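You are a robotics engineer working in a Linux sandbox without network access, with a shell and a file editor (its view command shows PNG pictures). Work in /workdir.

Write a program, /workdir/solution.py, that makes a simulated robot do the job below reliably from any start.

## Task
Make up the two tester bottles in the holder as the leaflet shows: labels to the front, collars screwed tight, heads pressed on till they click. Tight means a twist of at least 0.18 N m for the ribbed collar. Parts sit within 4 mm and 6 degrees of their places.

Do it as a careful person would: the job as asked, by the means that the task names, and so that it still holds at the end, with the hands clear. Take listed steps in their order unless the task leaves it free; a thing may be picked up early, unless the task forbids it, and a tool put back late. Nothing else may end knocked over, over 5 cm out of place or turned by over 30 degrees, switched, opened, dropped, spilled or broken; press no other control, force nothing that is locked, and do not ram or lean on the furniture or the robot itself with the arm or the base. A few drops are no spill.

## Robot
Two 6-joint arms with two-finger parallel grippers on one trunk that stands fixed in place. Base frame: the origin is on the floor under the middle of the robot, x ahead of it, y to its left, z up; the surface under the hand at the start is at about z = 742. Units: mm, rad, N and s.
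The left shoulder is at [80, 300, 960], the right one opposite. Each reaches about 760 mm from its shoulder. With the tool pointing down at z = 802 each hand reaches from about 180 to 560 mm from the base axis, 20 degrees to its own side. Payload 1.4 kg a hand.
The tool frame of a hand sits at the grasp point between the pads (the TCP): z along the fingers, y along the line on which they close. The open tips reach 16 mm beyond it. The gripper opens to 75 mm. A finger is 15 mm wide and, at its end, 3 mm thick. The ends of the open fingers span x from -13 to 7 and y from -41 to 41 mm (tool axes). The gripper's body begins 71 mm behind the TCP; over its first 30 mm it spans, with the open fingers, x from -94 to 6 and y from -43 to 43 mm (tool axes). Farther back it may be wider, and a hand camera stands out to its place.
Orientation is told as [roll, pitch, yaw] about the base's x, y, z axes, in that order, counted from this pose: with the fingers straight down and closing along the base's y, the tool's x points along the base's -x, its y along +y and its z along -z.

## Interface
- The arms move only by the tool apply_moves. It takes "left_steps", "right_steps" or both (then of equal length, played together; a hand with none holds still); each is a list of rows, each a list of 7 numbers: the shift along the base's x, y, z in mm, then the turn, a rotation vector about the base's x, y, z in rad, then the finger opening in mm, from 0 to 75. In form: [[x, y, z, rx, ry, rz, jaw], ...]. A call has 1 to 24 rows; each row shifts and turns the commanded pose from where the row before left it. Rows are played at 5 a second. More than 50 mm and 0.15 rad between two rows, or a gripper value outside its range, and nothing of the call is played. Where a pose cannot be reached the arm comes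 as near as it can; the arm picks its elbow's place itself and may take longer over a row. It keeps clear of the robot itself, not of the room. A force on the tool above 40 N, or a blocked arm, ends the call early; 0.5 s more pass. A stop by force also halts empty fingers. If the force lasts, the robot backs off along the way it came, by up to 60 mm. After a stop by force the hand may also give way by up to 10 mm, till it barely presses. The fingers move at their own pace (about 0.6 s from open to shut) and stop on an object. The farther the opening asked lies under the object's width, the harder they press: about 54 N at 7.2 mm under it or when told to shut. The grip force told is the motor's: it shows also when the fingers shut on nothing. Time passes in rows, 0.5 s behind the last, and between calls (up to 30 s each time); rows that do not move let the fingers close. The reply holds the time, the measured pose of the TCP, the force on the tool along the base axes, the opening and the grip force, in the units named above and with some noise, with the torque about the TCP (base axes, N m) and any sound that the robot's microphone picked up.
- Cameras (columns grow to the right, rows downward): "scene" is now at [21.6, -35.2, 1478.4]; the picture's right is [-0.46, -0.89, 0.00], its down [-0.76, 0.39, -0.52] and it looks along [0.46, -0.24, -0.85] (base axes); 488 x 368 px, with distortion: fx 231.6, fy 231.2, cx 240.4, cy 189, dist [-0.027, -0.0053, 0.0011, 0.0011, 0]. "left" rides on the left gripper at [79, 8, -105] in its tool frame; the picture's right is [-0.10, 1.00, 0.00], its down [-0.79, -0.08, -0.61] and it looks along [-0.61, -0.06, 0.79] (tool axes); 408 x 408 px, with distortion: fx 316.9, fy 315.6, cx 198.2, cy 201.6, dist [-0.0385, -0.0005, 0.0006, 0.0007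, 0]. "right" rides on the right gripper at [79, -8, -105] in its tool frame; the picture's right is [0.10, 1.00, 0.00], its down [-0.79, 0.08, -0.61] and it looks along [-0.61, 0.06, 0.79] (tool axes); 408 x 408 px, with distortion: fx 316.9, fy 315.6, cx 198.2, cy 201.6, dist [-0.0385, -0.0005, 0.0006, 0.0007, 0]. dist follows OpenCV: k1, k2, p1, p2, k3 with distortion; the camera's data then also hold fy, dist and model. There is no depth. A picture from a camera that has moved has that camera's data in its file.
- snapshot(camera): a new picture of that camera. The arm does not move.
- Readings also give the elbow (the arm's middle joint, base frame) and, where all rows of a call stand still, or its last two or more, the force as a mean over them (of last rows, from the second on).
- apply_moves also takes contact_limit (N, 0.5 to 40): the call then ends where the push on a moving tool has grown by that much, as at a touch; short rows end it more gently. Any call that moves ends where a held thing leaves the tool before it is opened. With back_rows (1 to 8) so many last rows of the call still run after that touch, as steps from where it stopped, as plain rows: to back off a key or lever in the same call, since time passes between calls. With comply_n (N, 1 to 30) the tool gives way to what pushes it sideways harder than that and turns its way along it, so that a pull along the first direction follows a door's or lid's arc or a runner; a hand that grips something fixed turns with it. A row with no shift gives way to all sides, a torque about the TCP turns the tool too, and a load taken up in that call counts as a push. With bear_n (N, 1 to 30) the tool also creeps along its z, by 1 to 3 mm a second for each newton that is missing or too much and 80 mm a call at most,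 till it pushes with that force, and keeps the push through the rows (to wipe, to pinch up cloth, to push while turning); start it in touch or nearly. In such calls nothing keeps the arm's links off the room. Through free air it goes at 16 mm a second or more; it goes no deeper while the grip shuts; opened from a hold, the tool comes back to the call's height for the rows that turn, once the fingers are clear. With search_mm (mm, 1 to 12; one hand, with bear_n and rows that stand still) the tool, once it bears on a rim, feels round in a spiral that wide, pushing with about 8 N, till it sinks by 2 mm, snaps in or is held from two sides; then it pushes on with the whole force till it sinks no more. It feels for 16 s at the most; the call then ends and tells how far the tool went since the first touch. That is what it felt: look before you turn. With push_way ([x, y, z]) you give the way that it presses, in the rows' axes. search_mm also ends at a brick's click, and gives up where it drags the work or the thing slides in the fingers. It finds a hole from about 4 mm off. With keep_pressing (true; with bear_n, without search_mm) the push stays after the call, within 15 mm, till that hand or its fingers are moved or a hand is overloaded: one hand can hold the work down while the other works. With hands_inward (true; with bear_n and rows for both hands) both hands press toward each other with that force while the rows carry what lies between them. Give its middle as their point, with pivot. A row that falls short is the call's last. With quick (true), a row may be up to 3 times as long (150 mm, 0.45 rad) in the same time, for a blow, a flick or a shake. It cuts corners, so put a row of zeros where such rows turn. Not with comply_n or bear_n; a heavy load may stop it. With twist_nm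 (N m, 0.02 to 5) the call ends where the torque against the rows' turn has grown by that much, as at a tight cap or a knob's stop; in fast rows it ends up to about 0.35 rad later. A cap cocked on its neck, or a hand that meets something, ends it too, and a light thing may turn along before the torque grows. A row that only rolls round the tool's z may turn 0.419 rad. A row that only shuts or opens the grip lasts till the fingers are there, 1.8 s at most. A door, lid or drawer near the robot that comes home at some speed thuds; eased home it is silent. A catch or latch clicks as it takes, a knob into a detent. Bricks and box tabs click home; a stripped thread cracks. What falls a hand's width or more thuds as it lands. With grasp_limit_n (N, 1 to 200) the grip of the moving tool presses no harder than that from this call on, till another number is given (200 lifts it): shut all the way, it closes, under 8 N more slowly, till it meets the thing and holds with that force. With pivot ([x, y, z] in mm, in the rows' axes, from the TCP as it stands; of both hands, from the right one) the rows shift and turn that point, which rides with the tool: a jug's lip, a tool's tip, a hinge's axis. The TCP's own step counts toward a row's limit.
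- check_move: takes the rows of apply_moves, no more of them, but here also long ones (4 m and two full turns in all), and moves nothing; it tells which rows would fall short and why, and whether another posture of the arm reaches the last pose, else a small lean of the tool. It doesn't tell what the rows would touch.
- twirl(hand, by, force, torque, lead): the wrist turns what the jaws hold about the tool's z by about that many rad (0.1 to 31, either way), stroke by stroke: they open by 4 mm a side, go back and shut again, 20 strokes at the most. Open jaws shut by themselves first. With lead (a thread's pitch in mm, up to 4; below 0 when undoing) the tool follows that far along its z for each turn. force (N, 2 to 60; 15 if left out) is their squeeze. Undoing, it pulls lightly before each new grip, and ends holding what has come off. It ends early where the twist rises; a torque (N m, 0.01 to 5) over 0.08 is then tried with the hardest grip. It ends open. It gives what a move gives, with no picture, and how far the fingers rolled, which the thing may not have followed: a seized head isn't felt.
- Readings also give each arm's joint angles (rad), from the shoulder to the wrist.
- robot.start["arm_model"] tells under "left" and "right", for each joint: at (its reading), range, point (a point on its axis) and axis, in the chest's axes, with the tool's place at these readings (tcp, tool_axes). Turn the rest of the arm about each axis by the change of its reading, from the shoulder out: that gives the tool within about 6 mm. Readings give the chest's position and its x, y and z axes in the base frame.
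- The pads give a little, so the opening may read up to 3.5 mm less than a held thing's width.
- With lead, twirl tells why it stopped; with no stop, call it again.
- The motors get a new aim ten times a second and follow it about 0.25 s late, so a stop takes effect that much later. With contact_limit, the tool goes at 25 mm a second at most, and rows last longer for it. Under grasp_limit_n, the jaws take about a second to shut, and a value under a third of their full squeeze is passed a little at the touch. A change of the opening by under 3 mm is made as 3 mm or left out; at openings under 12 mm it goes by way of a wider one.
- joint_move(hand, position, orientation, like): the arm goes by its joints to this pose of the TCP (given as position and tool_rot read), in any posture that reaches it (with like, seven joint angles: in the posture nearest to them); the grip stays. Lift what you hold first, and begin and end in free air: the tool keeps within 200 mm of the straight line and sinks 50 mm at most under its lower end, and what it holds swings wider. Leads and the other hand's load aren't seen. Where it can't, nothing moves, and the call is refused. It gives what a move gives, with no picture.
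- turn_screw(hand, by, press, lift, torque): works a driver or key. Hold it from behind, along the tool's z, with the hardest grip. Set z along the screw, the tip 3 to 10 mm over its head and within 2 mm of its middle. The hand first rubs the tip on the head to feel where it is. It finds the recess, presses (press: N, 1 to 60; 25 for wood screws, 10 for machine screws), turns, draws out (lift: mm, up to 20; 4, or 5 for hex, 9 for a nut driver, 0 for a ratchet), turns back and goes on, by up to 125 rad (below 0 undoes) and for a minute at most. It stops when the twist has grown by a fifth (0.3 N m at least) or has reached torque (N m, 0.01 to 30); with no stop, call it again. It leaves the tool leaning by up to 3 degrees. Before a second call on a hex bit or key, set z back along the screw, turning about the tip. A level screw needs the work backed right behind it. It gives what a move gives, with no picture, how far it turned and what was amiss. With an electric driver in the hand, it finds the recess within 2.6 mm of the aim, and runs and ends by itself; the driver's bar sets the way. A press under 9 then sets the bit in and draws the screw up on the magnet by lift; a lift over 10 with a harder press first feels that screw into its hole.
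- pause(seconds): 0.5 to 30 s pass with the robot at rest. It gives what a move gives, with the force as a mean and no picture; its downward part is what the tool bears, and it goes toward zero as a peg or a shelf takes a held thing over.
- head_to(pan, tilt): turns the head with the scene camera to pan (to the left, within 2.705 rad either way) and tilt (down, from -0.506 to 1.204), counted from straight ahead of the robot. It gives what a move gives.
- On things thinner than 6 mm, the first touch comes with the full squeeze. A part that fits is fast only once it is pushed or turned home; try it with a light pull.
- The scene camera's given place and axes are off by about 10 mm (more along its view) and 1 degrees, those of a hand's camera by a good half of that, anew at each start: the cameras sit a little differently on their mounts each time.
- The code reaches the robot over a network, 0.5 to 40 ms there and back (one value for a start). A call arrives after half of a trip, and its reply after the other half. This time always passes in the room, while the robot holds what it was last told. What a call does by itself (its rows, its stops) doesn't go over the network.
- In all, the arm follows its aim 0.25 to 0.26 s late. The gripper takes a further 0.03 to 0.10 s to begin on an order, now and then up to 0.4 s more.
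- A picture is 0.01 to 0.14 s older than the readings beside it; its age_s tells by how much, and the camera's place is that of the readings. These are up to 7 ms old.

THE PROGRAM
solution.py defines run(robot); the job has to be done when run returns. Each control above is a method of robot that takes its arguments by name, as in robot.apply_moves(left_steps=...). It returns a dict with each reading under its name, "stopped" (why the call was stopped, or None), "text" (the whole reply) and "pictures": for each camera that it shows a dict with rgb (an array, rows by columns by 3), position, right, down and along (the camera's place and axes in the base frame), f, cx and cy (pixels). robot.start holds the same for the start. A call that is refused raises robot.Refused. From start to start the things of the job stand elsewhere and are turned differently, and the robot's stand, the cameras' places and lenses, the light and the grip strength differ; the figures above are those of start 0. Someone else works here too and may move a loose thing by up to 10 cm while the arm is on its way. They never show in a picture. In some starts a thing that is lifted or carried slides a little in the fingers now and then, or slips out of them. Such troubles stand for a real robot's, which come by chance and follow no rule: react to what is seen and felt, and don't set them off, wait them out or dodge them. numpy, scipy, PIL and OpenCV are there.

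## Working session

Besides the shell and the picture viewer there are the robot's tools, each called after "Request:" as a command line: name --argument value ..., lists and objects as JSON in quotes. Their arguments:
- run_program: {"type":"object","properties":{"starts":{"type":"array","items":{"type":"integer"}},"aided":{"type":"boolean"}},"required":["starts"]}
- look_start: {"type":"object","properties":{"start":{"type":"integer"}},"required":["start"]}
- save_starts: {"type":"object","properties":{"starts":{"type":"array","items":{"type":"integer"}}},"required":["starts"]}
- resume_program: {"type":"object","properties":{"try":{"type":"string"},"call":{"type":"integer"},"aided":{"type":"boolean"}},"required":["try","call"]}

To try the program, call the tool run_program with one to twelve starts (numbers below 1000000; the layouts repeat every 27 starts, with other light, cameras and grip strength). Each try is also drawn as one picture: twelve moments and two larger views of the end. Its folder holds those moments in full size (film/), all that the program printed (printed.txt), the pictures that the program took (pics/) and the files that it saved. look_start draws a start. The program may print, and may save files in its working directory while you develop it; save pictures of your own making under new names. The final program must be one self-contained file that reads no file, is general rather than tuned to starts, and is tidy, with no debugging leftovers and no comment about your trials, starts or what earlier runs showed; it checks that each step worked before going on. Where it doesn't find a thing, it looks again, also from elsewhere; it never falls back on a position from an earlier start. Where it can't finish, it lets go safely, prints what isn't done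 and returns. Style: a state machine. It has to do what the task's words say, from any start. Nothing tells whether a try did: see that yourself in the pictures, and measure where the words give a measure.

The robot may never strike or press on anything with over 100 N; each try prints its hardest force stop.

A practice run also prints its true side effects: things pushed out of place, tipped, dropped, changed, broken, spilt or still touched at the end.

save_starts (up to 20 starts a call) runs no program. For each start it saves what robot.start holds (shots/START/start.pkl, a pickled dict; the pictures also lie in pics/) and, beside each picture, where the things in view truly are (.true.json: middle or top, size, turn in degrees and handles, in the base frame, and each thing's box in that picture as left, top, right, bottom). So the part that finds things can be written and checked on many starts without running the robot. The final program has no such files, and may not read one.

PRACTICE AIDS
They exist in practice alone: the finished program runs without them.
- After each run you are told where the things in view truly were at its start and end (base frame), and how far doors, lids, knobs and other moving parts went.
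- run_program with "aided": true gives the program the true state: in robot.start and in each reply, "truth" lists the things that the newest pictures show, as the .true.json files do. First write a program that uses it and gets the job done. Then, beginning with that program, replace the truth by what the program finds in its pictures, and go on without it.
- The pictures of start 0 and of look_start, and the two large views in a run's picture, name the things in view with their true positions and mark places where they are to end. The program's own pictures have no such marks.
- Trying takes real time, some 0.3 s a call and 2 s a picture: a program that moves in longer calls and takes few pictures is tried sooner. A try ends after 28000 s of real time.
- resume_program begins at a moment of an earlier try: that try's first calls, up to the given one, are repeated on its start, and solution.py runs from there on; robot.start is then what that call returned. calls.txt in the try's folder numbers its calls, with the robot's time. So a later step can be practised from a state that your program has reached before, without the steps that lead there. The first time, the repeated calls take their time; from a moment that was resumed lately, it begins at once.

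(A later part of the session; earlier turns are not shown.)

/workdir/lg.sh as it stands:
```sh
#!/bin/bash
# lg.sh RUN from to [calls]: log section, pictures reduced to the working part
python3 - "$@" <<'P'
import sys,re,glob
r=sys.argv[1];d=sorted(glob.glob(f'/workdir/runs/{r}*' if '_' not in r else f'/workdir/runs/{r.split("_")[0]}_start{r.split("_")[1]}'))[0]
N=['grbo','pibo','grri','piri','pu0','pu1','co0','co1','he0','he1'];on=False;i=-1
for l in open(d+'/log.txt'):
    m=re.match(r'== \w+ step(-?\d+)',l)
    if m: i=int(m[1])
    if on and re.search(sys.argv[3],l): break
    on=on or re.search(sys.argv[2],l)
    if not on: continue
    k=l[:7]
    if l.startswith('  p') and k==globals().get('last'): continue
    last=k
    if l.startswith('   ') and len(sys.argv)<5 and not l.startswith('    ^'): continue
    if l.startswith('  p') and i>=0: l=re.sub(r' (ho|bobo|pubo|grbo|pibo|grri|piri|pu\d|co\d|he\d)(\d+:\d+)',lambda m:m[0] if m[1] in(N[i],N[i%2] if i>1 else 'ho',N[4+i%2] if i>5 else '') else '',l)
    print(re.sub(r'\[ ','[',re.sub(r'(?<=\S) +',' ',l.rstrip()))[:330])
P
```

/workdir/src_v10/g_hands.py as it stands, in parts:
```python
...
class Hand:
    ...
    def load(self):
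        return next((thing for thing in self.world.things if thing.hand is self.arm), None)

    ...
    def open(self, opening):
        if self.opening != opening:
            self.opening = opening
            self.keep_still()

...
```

```bash
cd /workdir && ./lg.sh 061_309 'PICK step1' 'ZZZ' 1| cut -c1-200 | head -56
```

```text
== PICK step1 pink bottle call75 cpu31
   c76 t126 r n20 d[-174.8 -424.1 165.3] r[-8.8 19.9 -126.5] j75 -> [232.7 -507.8 1037.8] F[0.3 -0.7 -0.4] M[-0.01, -0.01, -0.02] g75.1/0.1
   c77 t129 l n14 d[65.3 265.2 -2.3] r[1.4 3.3 72. ] j39 -> [496.7 445.5 947. ] F[-6.1 -0.7 -1.1] M[0.02, 0.02, 0.09] g39.4/0.0
  p37 l pibo206:70 T[-4.1 1. 0.8] T[-0.5 1.6 0.7]
   c79 t130 l n4 d[1.2 7.2 -25.6] r[0.1 0.3 -1.8] j39 -> [498. 453.9 923.2] F[0.2 -0.6 1. ] M[0.03, 0.03, -0.01] g39.4/0.1
  p38 l pibo232:75 T[-5.4 0.8 0.9] T[-0.7 1.5 0.7]
   c81 t132 l n4 d[1.3 5.3 -17.2] r[0.1 0.2 -1.3] j39 -> [499.5 458.6 906.1] F[-0.4 -0.2 0.9] M[0.01, 0.0, 0.04] g39.4/0.0
  p39 l pibo246:69 T[-5.8 0.7 0.9] T[-0.7 1.5 0.7]
   c83 t134 l n3 d[0. 0. 0.] r[0. 0. 0.] j0 {'grasp_limit_n': 25} -> [500. 458.2 905.5] F[2.7 0.3 3.3] M[-0.1, 0.08, -0.02] g21.8/23.5
   c84 t135 l n4 d[1. -0.6 25.3] r[0.1 -0.1 -0.3] j0 -> [500. 457.7 928.1] F[-1.3 0.1 -3.2] M[0.0, -0.04, -0.02] g21.8/23.4
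      lag [0.1 0.4 2.4] [-0.2 -2.5 -4.7 4.5 1.6 -0.4]
== CHOOSE step1 pink bottle call84 cpu44
  p40 s ho214:73 pibo23:66 inhand[-2. 0.1 4.6] a[-28.3 0.1] T[-3.5 1.7 1.9] T[-0.8 1.5 0.6]
== SET_ASIDE step1 pink bottle call85 cpu44
   c86 t141 l n24 d[-152. -284.9 36.6] r[-9. 11.7 -111.7] j0 -> [347.4 173.7 967.1] F[-0.2 0.2 1.2] M[0.0, 0.02, 0.01] g21.8/23.3
   c87 t143 l n6 d[-12.1 -48.4 -42.1] r[-5.4 -3.5 -25.7] j0 -> [334.7 125.6 924.8] F[1.1 0.3 0.6] M[0.02, 0.06, 0.05] g21.8/22.5
   c88 t147 r n16 d[-22.8 523.2 -93.6] r[-4.7 -13.8 84.9] j75 -> [206.6 14.1 945.5] F[-0.8 -2.5 -1.5] M[-0.03, 0.04, 0.02] g75.1/0.0
      lag [2.2 1.3 -0.9] [-2.5 7.6 -4.5 -4.6 3.2 -4.5]
  p41 r ho321:76 pibo223:49 inhand[-2. 0.1 4.6] a[-28.3 0.1] T[-1.3 1.7 2. ]/1 T[-0.8 1.7 0.5]
  p42 l ho301:77 pibo374:42 inhand[-2.1 0.1 4.6] a[-28.3 0.1] T[-1. 3.1 1.6]/1 T[-0.6 1.7 0.4]
  p43 r ho315:75 pibo135:78 inhand[-3.3 -0. 7.6] a[-28.6 -0.3] T[-0.3 0.9 -0.6]/1 T[-0.6 1.8 0.4]
!! Trouble the left arm is at the end of its reach
== RECOVER step1 pink bottle call91 cpu47
   c92 t150 r n2 d[0. 0. 0.] r[0. 0. 0.] j75 -> [206.5 14.1 945.5] F[-0.7 -2.2 -0.1] M[-0.02, 0.06, 0.01] g75.1/0.1
      lag [1.7 0.9 -0.6] [-1.9 5.7 -3.5 -2.8 2.9 -1.4]
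   c93 t151 l n2 d[0. 0. 0.] r[0. 0. 0.] j0 -> [334.7 125.7 924.7] F[1.4 0.4 0.9] M[0.0, -0.06, -0.01] g21.8/23.0
   c94 t152 l n4 d[-0.7 0.9 25.2] r[0. -0.1 0.1] j0 -> [335.4 126.7 948.3] F[0.9 0. -1.8] M[-0.02, 0.0, 0.0] g21.8/23.1
   c95 t156 r n17 d[22.1 -522.1 93.9] r[3.8 11.1 -85.2] j75 -> [230.4 -506.1 1039.3] F[-2. 1.5 -2.2] M[-0.04, -0.02, -0.03] g75.1/0.1
== CHOOSE step1 pink bottle call95 cpu47
  p44 s ho125:77 pibo21:72 inhand[-2.8 0.4 7.5] a[-28.6 -0.4] T[0.7 2.8 -0.6]/1 T[-0.7 1.8 0.3]
== SET_ASIDE step1 pink bottle call96 cpu47
!! Trouble the left arm is at the end of its reach
== RECOVER step1 pink bottle call96 cpu47
   c97 t157 r n2 d[0. 0. 0.] r[0. 0. 0.] j75 -> [230.4 -506. 1039.3] F[-1.7 1. -1.9] M[-0.01, -0.03, 0.0] g75.1/0.0
   c98 t158 l n2 d[0. 0. 0.] r[0. 0. 0.] j0 -> [335.4 126.7 948.3] F[0.2 0.9 -1.6] M[-0.02, -0.04, 0.02] g21.8/23.0
   c99 t160 l n4 d[0.6 0.7 24. ] r[0.1 -0. -0.1] j0 -> [335.7 127. 972.4] F[-0.2 0.6 -2.1] M[-0.03, -0.03, -0.01] g21.8/22.5
== SET_ASIDE step1 pink bottle call99 cpu47
!! Trouble the left arm is at the end of its reach
== RECOVER step1 pink bottle call99 cpu47
   c100 t161 r n2 d[0. 0. 0.] r[0. 0. 0.] j75 -> [230.5 -506. 1039.3] F[-1.6 1.5 -2.1] M[-0.05, 0.0, 0.01] g75.1/0.0
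   c101 t162 l n2 d[0. 0. 0.] r[0. 0. 0.] j0 -> [335.7 126.9 972.4] F[-0.6 -0.8 -1.4] M[-0.02, -0.02, 0.01] g21.8/22.8
   c102 t163 l n4 d[0.3 0.2 24.4] r[0. 0. -0.1] j0 -> [336.2 126.8 997.5] F[-0.4 0.4 -2.1] M[-0.04, -0.05, -0.01] g21.8/23.2
== CHOOSE step1 pink bottle call102 cpu48
  p45 s ho151:75 pibo29:50 inhand[-2.8 0.4 7.5] a[-28.6 -0.4] T[1.2 2.3 -0.3]/1 T[-0.7 1.9 0.2]
== SET_ASIDE step1 pink bottle call103 cpu48
!! Trouble the left arm is at the end of its reach
== RECOVER step1 pink bottle call103 cpu48
   c104 t164 r n2 d[0. 0. 0.] r[0. 0. 0.] j75 -> [230.5 -506. 1039.3] F[-2.3 1.5 -2.7] M[-0.02, -0.02, -0.01] g75.1/0.0
   c105 t165 l n2 d[0. 0. 0.] r[0. 0. 0.] j0 -> [336.2 126.8 997.5] F[0.9 -0.8 -1.5] M[-0.01, -0.03, 0.0] g21.8/22.8
   c106 t166 l n4 d[0.4 -0. 25.1] r[0. 0. -0.] j0 -> [336.8 126.8 1023.6] F[-2.1 0.9 -1.8] M[-0.01, -0.02, 0.0] g21.8/23.0
== SET_ASIDE step1 pink bottle call106 cpu48
!! Trouble the left arm is at the end of its reach
== RECOVER step1 pink bottle call106 cpu48
   c107 t167 r n2 d[0. 0. 0.] r[0. 0. 0.] j75 -> [230.5 -506. 1039.3] F[-1.8 1.9 -2.4] M[0.0, -0.02, -0.02] g75.1/0.1
   c108 t168 l n2 d[0. 0. 0.] r[0. 0. 0.] j0 -> [336.8 126.7 1023.6] F[-1.9 1.1 -1.5] M[0.0, -0.02, -0.02] g21.8/23.0
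   c109 t170 l n4 d[0.5 -0.1 25.8] r[-0. -0.2 -0. ] j0 -> [336.7 126.6 1049. ] F[-2.6 1.3 -1.5] M[-0.04, -0.05, 0.01] g21.8/23.1
```

```bash
cd /workdir && ./lg.sh 061_308 'CHOOSE step0.*call6' 'LOCATE' 1| cut -c1-230 | head -30; cat dev/v.py; python3 - <<'E'
import pickle,glob
last={}
for f in sorted(glob.glob('/workdir/runs/061_start308/st/p*.pkl')):
    c,d,T=pickle.load(open(f,'rb'))
    for x in T:
        if x['name'] in('green neck ring','pink bottle'):
            k=(x['centre'],x.get('tilt'))
            if last.get(x['name'])!=k and (x['name'][0]=='g' or int(f[-7:-4])<42): print(f[-7:-4],c,x['name'],k)
            last[x['name']]=k
E
```

```text
== CHOOSE step0 green bottle call66 cpu28
  p32 s ho100:71 grbo58:71 T[1. -13.6 -0.9] T[2.1 -10.1 -1.6]
== PICK step1 pink bottle call67 cpu28
   c68 t111 r n17 d[-30.4 -502.5 186.4] r[3.5 15.9 -53.1] j75 -> [230.3 -498.2 1037.9] F[-1.7 2. -2.6] M[-0.07, -0.03, -0.04] g75.1/0.0
      lag [4.6 1.3 5.7] [11.9 14. -36.1 23.2 -4.7 7.3]
   c69 t112 r n2 d[4.7 0.4 5.3] r[0.2 -0.2 0.1] j75 -> [236.2 -498.3 1044.6] F[-2.3 1.8 -3.4] M[-0.01, 0.0, 0.0] g75.1/0.0
   c70 t116 l n17 d[-9.2 178.7 -7.5] r[12.5 -7.1 93.5] j39 -> [452.5 227.5 939.7] F[-0.3 0.6 1.1] M[0.04, 0.08, -0.03] g39.2/0.0
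  p33 l pibo288:85 T[-0.3 -8.2 -0.8] T[2.3 -10. -1.6]
   c72 t118 l n4 d[9.6 8.2 -24.9] r[0.3 0. 0.1] j39 -> [461. 235.7 913.7] F[-3.3 0.8 -0.1] M[-0.05, 0.05, -0.03] g39.2/0.1
  p34 l pibo342:37 T[-0.1 -8. -0.8] T[2.5 -9.9 -1.5]
!! Trouble it is not where it was
== RECOVER step1 pink bottle call73 cpu29
   c74 t119 l n2 d[0. 0. 0.] r[0. 0. 0.] j39 -> [460.9 235.8 913.8] F[-0.7 0.3 -0.2] M[0.0, -0.03, 0.0] g39.2/0.1
   c75 t120 r n2 d[0. 0. 0.] r[0. 0. 0.] j75 -> [236.6 -498.1 1044.5] F[-1.3 0.4 -1.7] M[-0.02, 0.02, 0.03] g75.1/0.1
   c76 t123 l n12 d[-227.3 273.5 127.4] r[-11.6 19.8 41.7] j39 -> [234.7 510.1 1039.7] F[-2.1 -3.3 -3.6] M[0.05, -0.03, 0.03] g39.2/0.1
== CHOOSE step1 pink bottle call76 cpu29
  p35 s ho221:71
exec(open('/workdir/dev/core.py').read())
ims=[]
for n in sys.argv[2:]:
    job,pic=replay(sys.argv[1],n);ims.append(draw(job.world,pic,1.2,n))
sheet(ims,3)
001 left pink bottle ([473.0, 233.0, 835.0], 0)
006 left green neck ring ([577.0, 207.0, 753.0], 0)
035 scene pink bottle ([417.0, 375.0, 770.0], 94)
068 left green neck ring ([650.0, 235.0, 753.0], 0)
069 scene green neck ring ([657.0, 238.0, 753.0], 0)
```

```bash
cd /workdir && python3 dev/v.py 061_308 33 34 68 2>&1 | tail -3; ls shots | wc -l; cat > /tmp/t.py <<'E'
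import pickle,glob,json,numpy as np
np.set_printoptions(suppress=True,precision=0,linewidth=200)
L={}
for f in glob.glob('/workdir/shots/*/pics/*.true.json'):
    n=int(f.split('/')[3])%27; d=json.load(open(f)); d=d if isinstance(d,list) else d.get('things',d)
    for x in d: L.setdefault(n,{})[x['name']]=x
for r in glob.glob('/workdir/runs/0[56]*/st'):
    n=int(r.split('start')[1].split('/')[0])%27
    for f in sorted(glob.glob(r+'/p*.pkl'))[:70]:
        for x in pickle.load(open(f,'rb'))[2]:
            if x['name'] in('tester leaflet','bottle holder','orange towel','teal t-shirt'): L.setdefault(n,{}).setdefault(x['name'],x)
print(L[12]['tester leaflet'])
for n,d in sorted(L.items()):
    if 'bottle holder' in d:
        h=d['bottle holder']; a=np.radians(h['yaw']+90); R=np.array([[np.cos(a),np.sin(a)],[-np.sin(a),np.cos(a)]])
        print(n,h['centre'],h['yaw'],*[(k[:8],R@(np.array(d[k]['centre'])-h['centre'])[:2],d[k].get('yaw',0)-h['yaw']) for k in('tester leaflet','orange towel','teal t-shirt') if k in d])
E
python3 /tmp/t.py | cut -c1-200
```

```text
32
{'name': 'tester leaflet', 'centre': [789.0, 68.0, 876.0], 'size': [420.0, 193.0, 265.0], 'yaw': -77.0, 'tilt': 0, 'foot_top_z': [744.0, 1009.0]}
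0 [393.0, -207.0, 768.0] -104.0
1 [467.0, -3.0, 769.0] -102.0
2 [427.0, -94.0, 764.0] -100.0
3 [443.0, -83.0, 775.0] -89.0 ('tester l', array([309.,  62.]), -1.0) ('orange t', array([232., 456.]), 89.0) ('teal t-s', array([ 253., -462.]), 89.0)
4 [438.0, 63.0, 768.0] -92.0 ('teal t-s', array([ 249., -465.]), 92.0)
5 [420.0, -175.0, 774.0] -99.0 ('tester l', array([327., -69.]), 7.0) ('orange t', array([233., 456.]), 99.0) ('teal t-s', array([ 253., -463.]), 99.0)
7 [398.0, -197.0, 760.0] -104.0 ('tester l', array([331., 100.]), -4.0) ('orange t', array([235., 455.]), 104.0) ('teal t-s', array([ 252., -464.]), 104.0)
8 [451.0, -89.0, 766.0] -92.0
11 [456.0, -30.0, 773.0] -84.0 ('tester l', array([314., -40.]), 3.0) ('orange t', array([237., 455.]), 84.0) ('teal t-s', array([ 248., -464.]), 84.0)
12 [451.0, 130.0, 762.0] -79.0 ('tester l', array([ 320., -125.]), 2.0) ('orange t', array([239., 454.]), 79.0) ('teal t-s', array([ 247., -466.]), 79.0)
13 [433.0, 24.0, 759.0] -80.0 ('tester l', array([314.,  65.]), -1.0) ('orange t', array([235., 455.]), 80.0) ('teal t-s', array([ 252., -464.]), 80.0)
14 [434.0, 57.0, 759.0] -81.0 ('tester l', array([319., -88.]), 5.0) ('orange t', array([240., 453.]), 81.0) ('teal t-s', array([ 246., -466.]), 81.0)
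15 [499.0, -124.0, 774.0] -96.0 ('tester l', array([313., -99.]), 9.0) ('orange t', array([234., 456.]), 96.0) ('teal t-s', array([ 253., -463.]), 96.0)
16 [415.0, -117.0, 765.0] -101.0 ('tester l', array([325.,  -7.]), -4.0) ('orange t', array([239., 453.]), 101.0) ('teal t-s', array([ 247., -465.]), 101.0)
17 [463.0, -86.0, 762.0] -90.0 ('tester l', array([315.,  47.]), 8.0) ('orange t', array([233., 456.]), 90.0) ('teal t-s', array([ 254., -463.]), 90.0)
18 [521.0, 20.0, 772.0] -93.0 ('tester l', array([317.,  92.]), 1.0) ('orange t', array([237., 455.]), 93.0) ('teal t-s', array([ 249., -465.]), 93.0)
19 [519.0, 18.0, 767.0] -82.0 ('tester l', array([316.,  51.]), -5.0) ('orange t', array([235., 456.]), 82.0) ('teal t-s', array([ 252., -464.]), 82.0)
20 [440.0, -40.0, 766.0] -100.0 ('tester l', array([310.,  65.]), 10.0) ('orange t', array([238., 454.]), 100.0) ('teal t-s', array([ 248., -465.]), 100.0)
21 [433.0, 99.0, 773.0] -87.0 ('tester l', array([347.,  66.]), 0.0) ('orange t', array([237., 454.]), 87.0) ('teal t-s', array([ 249., -465.]), 87.0)
22 [473.0, -123.0, 768.0] -103.0 ('tester l', array([313., -28.]), -12.0) ('orange t', array([233., 456.]), 103.0) ('teal t-s', array([ 252., -463.]), 103.0)
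23 [439.0, 118.0, 757.0] -77.0 ('tester l', array([312., -76.]), 2.0) ('orange t', array([237., 454.]), 77.0) ('teal t-s', array([ 248., -465.]), 77.0)
24 [477.0, -7.0, 769.0] -83.0 ('tester l', array([310., -72.]), -1.0) ('orange t', array([232., 456.]), 83.0) ('teal t-s', array([ 252., -463.]), 83.0)
25 [513.0, 35.0, 770.0] -89.0 ('teal t-s', array([ 248., -464.]), 89.0)
26 [437.0, -125.0, 776.0] -104.0 ('orange t', array([236., 455.]), 104.0) ('teal t-s', array([ 249., -465.]), 104.0)
```

View /tmp/m.png

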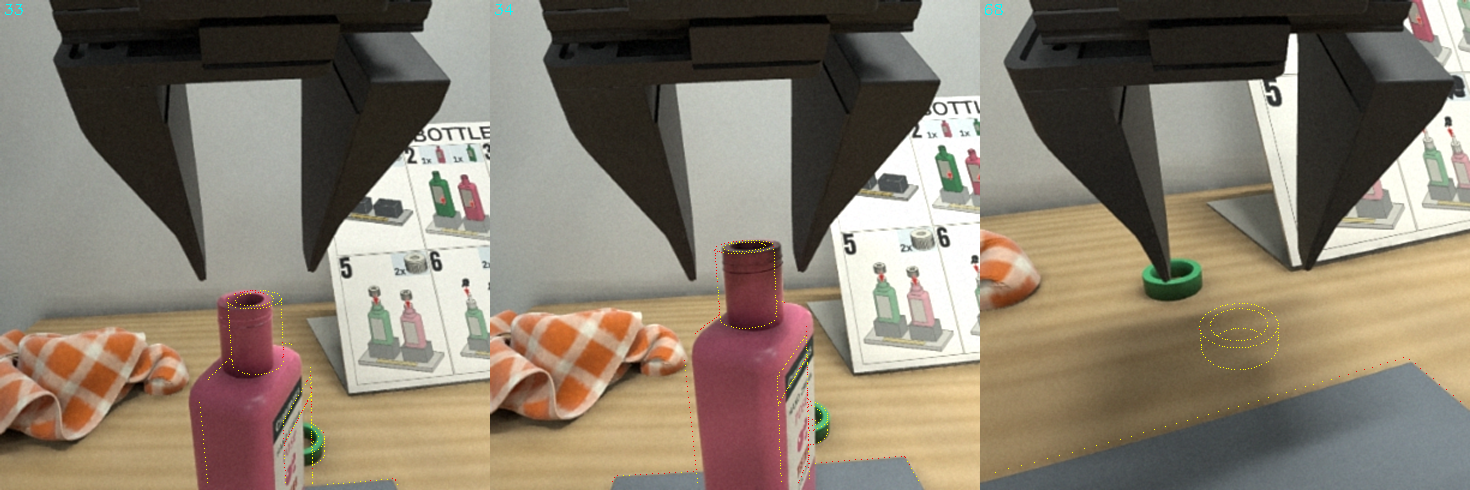

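```bash
cd /workdir && ./lg.sh 061_312 'PICK step1' 'ZZZ' | cut -c1-180 | head -75; grep "find pibo" runs/061_start312/log.txt | head -3
```

```text
== PICK step1 pink bottle call68 cpu27
  p33 l pibo229:71 T[-3.4 -6.7 3.3] T[-1.9 -5.7 3.2]
  p34 l pibo256:73 T[-2.8 -6.4 3.3] T[-1.9 -5.7 3.2]
  p35 l pibo317:75 T[-2.2 -6.2 3.1] T[-1.9 -5.8 3. ]
== CHOOSE step1 pink bottle call77 cpu28
  p36 s ho223:69 pibo15:98 inhand[-2.2 0. 4.5] a[-49.3 0.2] T[-1.4 -4.3 2.6] T[-1.9 -5.8 3. ]
== CARRY step1 pink bottle call78 cpu28
  p37 r ho543:70 pibo201:53 seat[-1. 1.6 49.6] ax[0.1 -0.2] yaw-0.1 btilt0.0 inhand[-2.2 0. 4.5] a[-49.3 0.2] T[-4.7 -4.4 1.7]/1 T[-2. -5.5 3.1]
  p38 l pibo177:84 seat[-1.6 7.8 50.4] ax[0.8 -1.2] yaw-171.0 btilt0.0 inhand[-0.8 1. 2.2] a[-49.9 0.7] T[-3.4 0.4 2.4]/1 T[-1.9 -5.6 3. ]
  p39 r ho543:70 pibo139:87 seat[1.7 0.9 49.8] ax[-0.4 -0.7] yaw-168.4 btilt0.0 inhand[-2. 0.6 4.3] a[-49.5 0.1] T[-2.5 -5.8 0.7]/1 T[-2. -5.4 1.9]
!! Trouble it has turned in the fingers
== RECOVER step1 pink bottle call84 cpu30
== CHOOSE step1 pink bottle call88 cpu30
  p40 s ho209:66 pibo25:92 seat[2.8 0.5 75.4] ax[-0.5 -0.4] yaw-168.5 btilt0.0 inhand[-2. 0.6 4.3] a[-49.5 0.1] T[-1.6 -4.9 1.1]/1 T[-2. -5.4 1.8]
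== CARRY step1 pink bottle call89 cpu31
== SET_ASIDE step1 pink bottle call89 cpu31
  p41 r ho335:69 pibo141:78 inhand[-2.4 0.4 4.9] a[-49.5 0.2] T[-2.4 -4.9 2.6]/1 T[-2.2 -5.4 3.1]
  p42 l ho62:97 pibo181:84 inhand[-1.8 1.1 4.7] a[-50. -0.2] T[-2.4 -1.3 1. ]/1 T[-2.1 -5.7 3.2]
  p43 r ho336:70 pibo140:76 inhand[-2.3 0.7 5.1] a[-49.3 -0.1] T[-1.2 -3.4 1.5]/1 T[-2.1 -5.8 3.5]
  p44 l ho146:94 pibo184:82 inhand[-1.6 1.2 4.4] a[-50. -0.2] T[-2.1 -1. 1. ]/1 T[-2.1 -5.8 3.3]
  p45 r ho337:72 pibo133:80 inhand[-2. 0.8 4.9] a[-49.5 -0.1] T[-1.1 -3. 1. ]/1 T[-2.1 -5.8 3.5]
  p46 l ho55:91 pibo177:74 T[-1.1 -4.3 1.1] T[-1.1 -5.8 3.7]
== CHOOSE step1 pink bottle call101 cpu33
  p47 s ho3:71 pibo15:100 T[-0.5 -4.9 1.1] T[-1.3 -5.5 3.7]
== PICK step1 pink bottle call102 cpu34
  p48 r ho389:89 pibo240:86 T[-0.4 -7.7 0.7] T[-1.2 -5.5 3.2]
  p49 r ho401:89 pibo276:76 T[-0.3 -7.4 0.7] T[-1.2 -5.5 3.1]
  p50 r ho373:90 pibo295:74 T[-0.3 -7.2 0.8] T[-1.2 -5.5 3.1]
== CHOOSE step1 pink bottle call113 cpu36
  p51 s ho60:68 pibo21:100 inhand[-0.4 0.5 3.1] a[-28.7 -0.3] T[-0.3 -5.7 1.3] T[-1.2 -5.5 3.1]
== CARRY step1 pink bottle call114 cpu36
  p52 l ho495:67 pibo210:96 seat[-1.3 -1. 52.8] ax[0.1 -0.1] yaw-1.8 btilt0.0 inhand[-0.8 -0.1 3.1] a[-28.7 -0.1] T[-0.5 -4.9 2.1] T[0.1 -5.7 3.2]
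  p53 r ho81:55 pibo273:81 seat[-2.9 3.5 52.8] ax[0.1 -1.1] yaw-1.5 btilt0.0 inhand[-2.5 0.2 4.2] a[-27.9 0. ] T[-1.7 -1.5 2.5] T[0.1 -5.7 3.7]
  p54 l ho494:67 pibo210:95 seat[-3.1 0.2 53. ] ax[0.1 -0.1] yaw-1.4 btilt0.1 inhand[-2.5 0.2 4.2] a[-28.8 0.1] T[-2.2 -3.3 3.1] T[0.1 -5.6 4. ]
== INSERT step1 pink bottle call121 cpu37
  p55 r ho76:61 pibo258:78 seat[-2. 2.4 43.2] ax[0.1 -0.8] yaw-0.4 btilt0.1 inhand[-3.1 0.2 4.9] a[-28.1 0. ] T[-4.4 -1.5 3.5] T[0.8 -5.8 4.2]
  p56 l ho482:68 pibo218:90 seat[-2. 0.6 43. ] ax[0.2 -0.3] yaw-0.2 btilt0.1 inhand[-3. 0.3 4.9] a[-28.6 0. ] T[-4.5 -2.4 3.4] T[0.7 -5.8 4.4]
  p57 r ho75:61 pibo258:77 seat[0.1 2.8 45. ] ax[-0.1 -0.9] yaw-0.0 btilt0.1 inhand[-3.3 0.2 5.2] a[-28.1 0. ] T[-3.5 -1.4 3.4] T[0.8 -5.8 4.4]
  p58 l ho485:68 pibo213:88 seat[0. 1.1 45. ] ax[-0. -0.4] yaw0.2 btilt0.1 inhand[-3.2 0.2 5.1] a[-28.6 -0. ] T[-3.6 -2.3 3.5] T[0.8 -5.8 4.4]
  p59 r ho79:61 pibo257:75 seat[0.1 0.6 44.2] ax[-0.1 -0.3] yaw-0.1 btilt0.1 inhand[-3.4 0.2 5.3] a[-28.2 -0. ] T[-3.7 -1.9 3.6] T[0.9 -5.9 4.4]
  p60 l ho483:69 pibo216:89 seat[-0. -1.4 44. ] ax[-0.1 0.3] yaw0.2 btilt0.1 inhand[-3.2 0.2 5.2] a[-28.7 -0. ] T[-3.9 -3. 3.6] T[0.8 -5.9 4.5]
  p61 r ho77:58 pibo255:77 seat[-0.1 1.6 45. ] ax[-0. -0.5] yaw-0.1 btilt0.1 inhand[-3.4 0.2 5.3] a[-28.2 0. ] T[-3.6 -2.1 3.6] T[0.9 -5.9 4.5]
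  p62 l ho485:68 pibo215:88 seat[-0.2 -0.2 45. ] ax[0. -0.] yaw0.2 btilt0.1 inhand[-3.2 0.2 5.1] a[-28.7 -0. ] T[-3.8 -3.1 3.7] T[0.9 -5.9 4.6]
  p63 r ho83:63 pibo254:77 seat[-2.3 2.1 34.3] ax[0.4 -0.5] yaw-0.2 btilt0.1 inhand[-3.4 0.3 5.3] a[-28.3 0.1] T[-4.2 -2.4 3.9] T[0.9 -5.9 4.5]
  p64 l ho478:69 pibo207:93 seat[-2.4 1. 33.9] ax[0.5 -0.1] yaw0.0 btilt0.1 inhand[-3.4 0.3 5.3] a[-28.7 0. ] T[-4.3 -3. 3.4] T[0.8 -5.9 4.4]
== RELEASE step1 pink bottle call142 cpu41
== CHECK step1 pink bottle call144 cpu41
  p65 s ho105:58 pibo69:84 seat[-2.7 2.4 1.5] ax[0.9 -1. ] yaw0.5 btilt0.1 T[-2.8 -3.7 6.2] T[0.2 -5.7 4.6]
  p66 l ho478:67 pibo209:89 seat[-1.5 0.4 -0.2] ax[0.6 -0.4] yaw-0.2 btilt0.1 T[-1.8 -4.9 4.3] T[0.2 -5.7 4.4]
  p67 r ho137:59 pibo240:75 seat[0.2 -0.1 -0.2] ax[-0.1 -0.2] yaw-0.1 btilt0.1 T[-1.5 -5.1 4.2] T[-0.4 -5.5 4.4]
!! Trouble it does not sit right
== RECOVER step1 pink bottle call147 cpu42
== CHOOSE step1 pink bottle call151 cpu42
  p68 s ho196:64 pibo72:73 seat[2. -1. 0.8] ax[-0.7 -0.7] yaw-1.6 btilt0.1 T[-0.8 -6.6 5.3]
== PICK step1 pink bottle call152 cpu42
  p69 r ho114:87 pibo324:87 seat[0.9 -0.2 0.6] ax[-0.6 -0.3] yaw0.1 btilt0.1 T[-2. -5. 5.1] T[-0.8 -5.2 4.5]
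  p70 r ho183:86 pibo393:85 seat[1. -0.2 0.5] ax[-0.6 -0.3] yaw0.3 btilt0.1 T[-2. -4.9 4.9] T[-0.9 -5.2 4.4]
  p71 r ho208:87 pibo431:88 seat[0.9 -0.2 0.5] ax[-0.5 -0.2] yaw0.2 btilt0.1 T[-2. -4.8 4.7] T[-0.9 -5.1 4.2]
== CHOOSE step1 pink bottle call160 cpu44
  p72 s ho196:63 pibo63:93 seat[1.1 0.3 53.8] ax[0. -0.6] yaw0.5 btilt0.1 inhand[-2.4 0.3 4.3] a[-29. -0.5] T[-2. -3.8 4.9] T[-0.9 -5.1 4.1]
== CARRY step1 pink bottle call161 cpu44
  p73 r ho43:84 pibo413:76 seat[7.3 -2.4 46.6] ax[-0.5 0.5] yaw-0.5 btilt0.1 inhand[-3.7 0.3 10.6] a[-28.8 0. ] T[3. -3.6 -1.1]/1 T[-1. -5. 4.2]
  p74 l seat[7.3 -2.4 46.6] ax[-0.5 0.5] yaw-0.5 btilt0.1 inhand[-3.7 0.3 10.6] a[-28.8 0. ] T[3. -3.6 -1.1]/1 T[-1. -5. 4.2]
== INSERT step1 pink bottle call164 cpu44
  p75 r ho72:87 pibo407:78 seat[-0.7 -1.2 42.3] ax[0.2 0.3] yaw-0.3 btilt0.1 inhand[-4. 0.4 11.2] a[-28.9 0. ] T[3.5 -3.9 -1.4]/1 T[-0.9 -5.2 4.3]
  p76 l seat[-0.7 -1.2 42.3] ax[0.2 0.3] yaw-0.3 btilt0.1 inhand[-4. 0.4 11.2] a[-28.9 0. ] T[3.5 -3.9 -1.4]/1 T[-0.9 -5.2 4.3]
  p77 r ho62:86 pibo406:78 seat[0.4 -0.7 43.3] ax[0.2 0.3] yaw-0.3 btilt0.1 inhand[-4.1 0.4 11.4] a[-29. 0.] T[3.5 -3.7 -1.3]/1 T[-1. -5.2 4.3]
  p78 l seat[0.4 -0.7 43.3] ax[0.2 0.3] yaw-0.3 btilt0.1 inhand[-4.1 0.4 11.4] a[-29. 0.] T[3.5 -3.7 -1.3]/1 T[-1. -5.2 4.3]
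  p79 r ho92:90 pibo406:78 seat[-0.9 1.2 34.8] ax[0.2 -0. ] yaw0.2 btilt0.1 inhand[-4.2 0.4 11.5] a[-29.1 0. ] T[3.4 -4.1 -0.8]/1 T[-1. -5.2 4.3]
  p80 l seat[-0.9 1.2 34.8] ax[0.2 -0. ] yaw0.2 btilt0.1 inhand[-4.2 0.4 11.5] a[-29.1 0. ] T[3.4 -4.1 -0.8]/1 T[-1. -5.2 4.3]
== RELEASE step1 pink bottle call176 cpu46
== CHECK step1 pink bottle call178 cpu46
  p81 s ho221:64 pibo47:38 T[-51.2 7.7 75.3]/115 T[-0.9 -5.3 4.2]
  p82 l T[-51.2 7.7 75.3]/115 T[-0.9 -5.3 4.2]
  p83 r ho189:67 pibo372:39 T[-51.1 7.4 75.2]/115 T[-1. -5.3 4.3]
  find pibo True [601.6 165.  751. ] h118 t0 ([598.0, 170.0, 836.0], -151.0, 0)
  find pibo True [591.6 161.6 758.8] h116 t0 ([598.0, 170.0, 836.0], -151.0, 0)
  find pibo False [ 548.1 -174.4  789. ] h-7 t8 ([590.0, -184.0, 792.0], -95.0, 115)
```

```bash
cd /workdir && ls && wc -l src/* && cat fin.sh mk.sh ed.py lg.sh && cp -r src src_v11 2>/dev/null; ls runs | tail -20
```

```text
dev
ed.py
fin.sh
lg.sh
mk.sh
pics
runs
shots
solution.py
src
src_v1
src_v10
src_v2
src_v3
src_v4
src_v5
src_v6
src_v7
src_v8
src_v9
start0
tab.py
   183 src/a_geometry.py
   264 src/b_shapes.py
   142 src/c_vision.py
   395 src/d_world.py
   163 src/e_finder.py
   414 src/f_planner.py
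   152 src/g_hands.py
   126 src/h_eyes.py
   547 src/j_job.py
  2386 total
#!/bin/bash
cd /workdir; python3 - <<'P'
import glob
open('solution.py','w').write('\n\n\n'.join(open(f).read().strip('\n') for f in sorted(glob.glob('src/[a-y]_*.py')))+'\n')
P
python3 -c "import solution"
#!/bin/bash
# mk.sh [extra python lines | file]
cd /workdir; { for f in src/[a-y]_*.py; do cat $f; echo; done; cat dev/z_dev.py; for a in "$@"; do if [ -f "$a" ]; then cat "$a"; else echo "$a"; fi; done; } > solution.py; python3 -c "import solution"
def sub(p,*pairs):
    p='/workdir/'+p;s=open(p).read()
    for a,b in zip(pairs[::2],pairs[1::2]):
        assert a in s,(p,a);s=s.replace(a,b)
    open(p,'w').write(s)
def cut(p,a,b,new):
    p='/workdir/'+p;s=open(p).read();i=s.index(a);j=s.index(b,i) if b else len(s);open(p,'w').write(s[:i]+new+s[j:])
#!/bin/bash
# lg.sh RUN from to [calls]: log section, pictures reduced to the working part
python3 - "$@" <<'P'
import sys,re,glob
r=sys.argv[1];d=sorted(glob.glob(f'/workdir/runs/{r}*' if '_' not in r else f'/workdir/runs/{r.split("_")[0]}_start{r.split("_")[1]}'))[0]
N=['grbo','pibo','grri','piri','pu0','pu1','co0','co1','he0','he1'];on=False;i=-1
for l in open(d+'/log.txt'):
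    m=re.match(r'== \w+ step(-?\d+)',l)
    if m: i=int(m[1])
    if on and re.search(sys.argv[3],l): break
    on=on or re.search(sys.argv[2],l)
    if not on: continue
    k=l[:7]
    if l.startswith('  p') and k==globals().get('last'): continue
    last=k
    if l.startswith('   ') and len(sys.argv)<5 and not l.startswith('    ^'): continue
    if l.startswith('  p') and i>=0: l=re.sub(r' (ho|bobo|pubo|grbo|pibo|grri|piri|pu\d|co\d|he\d)(\d+:\d+)',lambda m:m[0] if m[1] in(N[i],N[i%2] if i>1 else 'ho',N[4+i%2] if i>5 else '') else '',l)
    print(re.sub(r'\[ ','[',re.sub(r'(?<=\S) +',' ',l.rstrip()))[:330])
P
057_start307
057_start308
057_start309
057_start310
057_start311
058_start308
059_start309
060_start309
061_start308
061_start309
061_start312
061_start313
061_start314
061_start315
061_start316
061_start317
061_start318
061_start319
061_start320
061_start321
```

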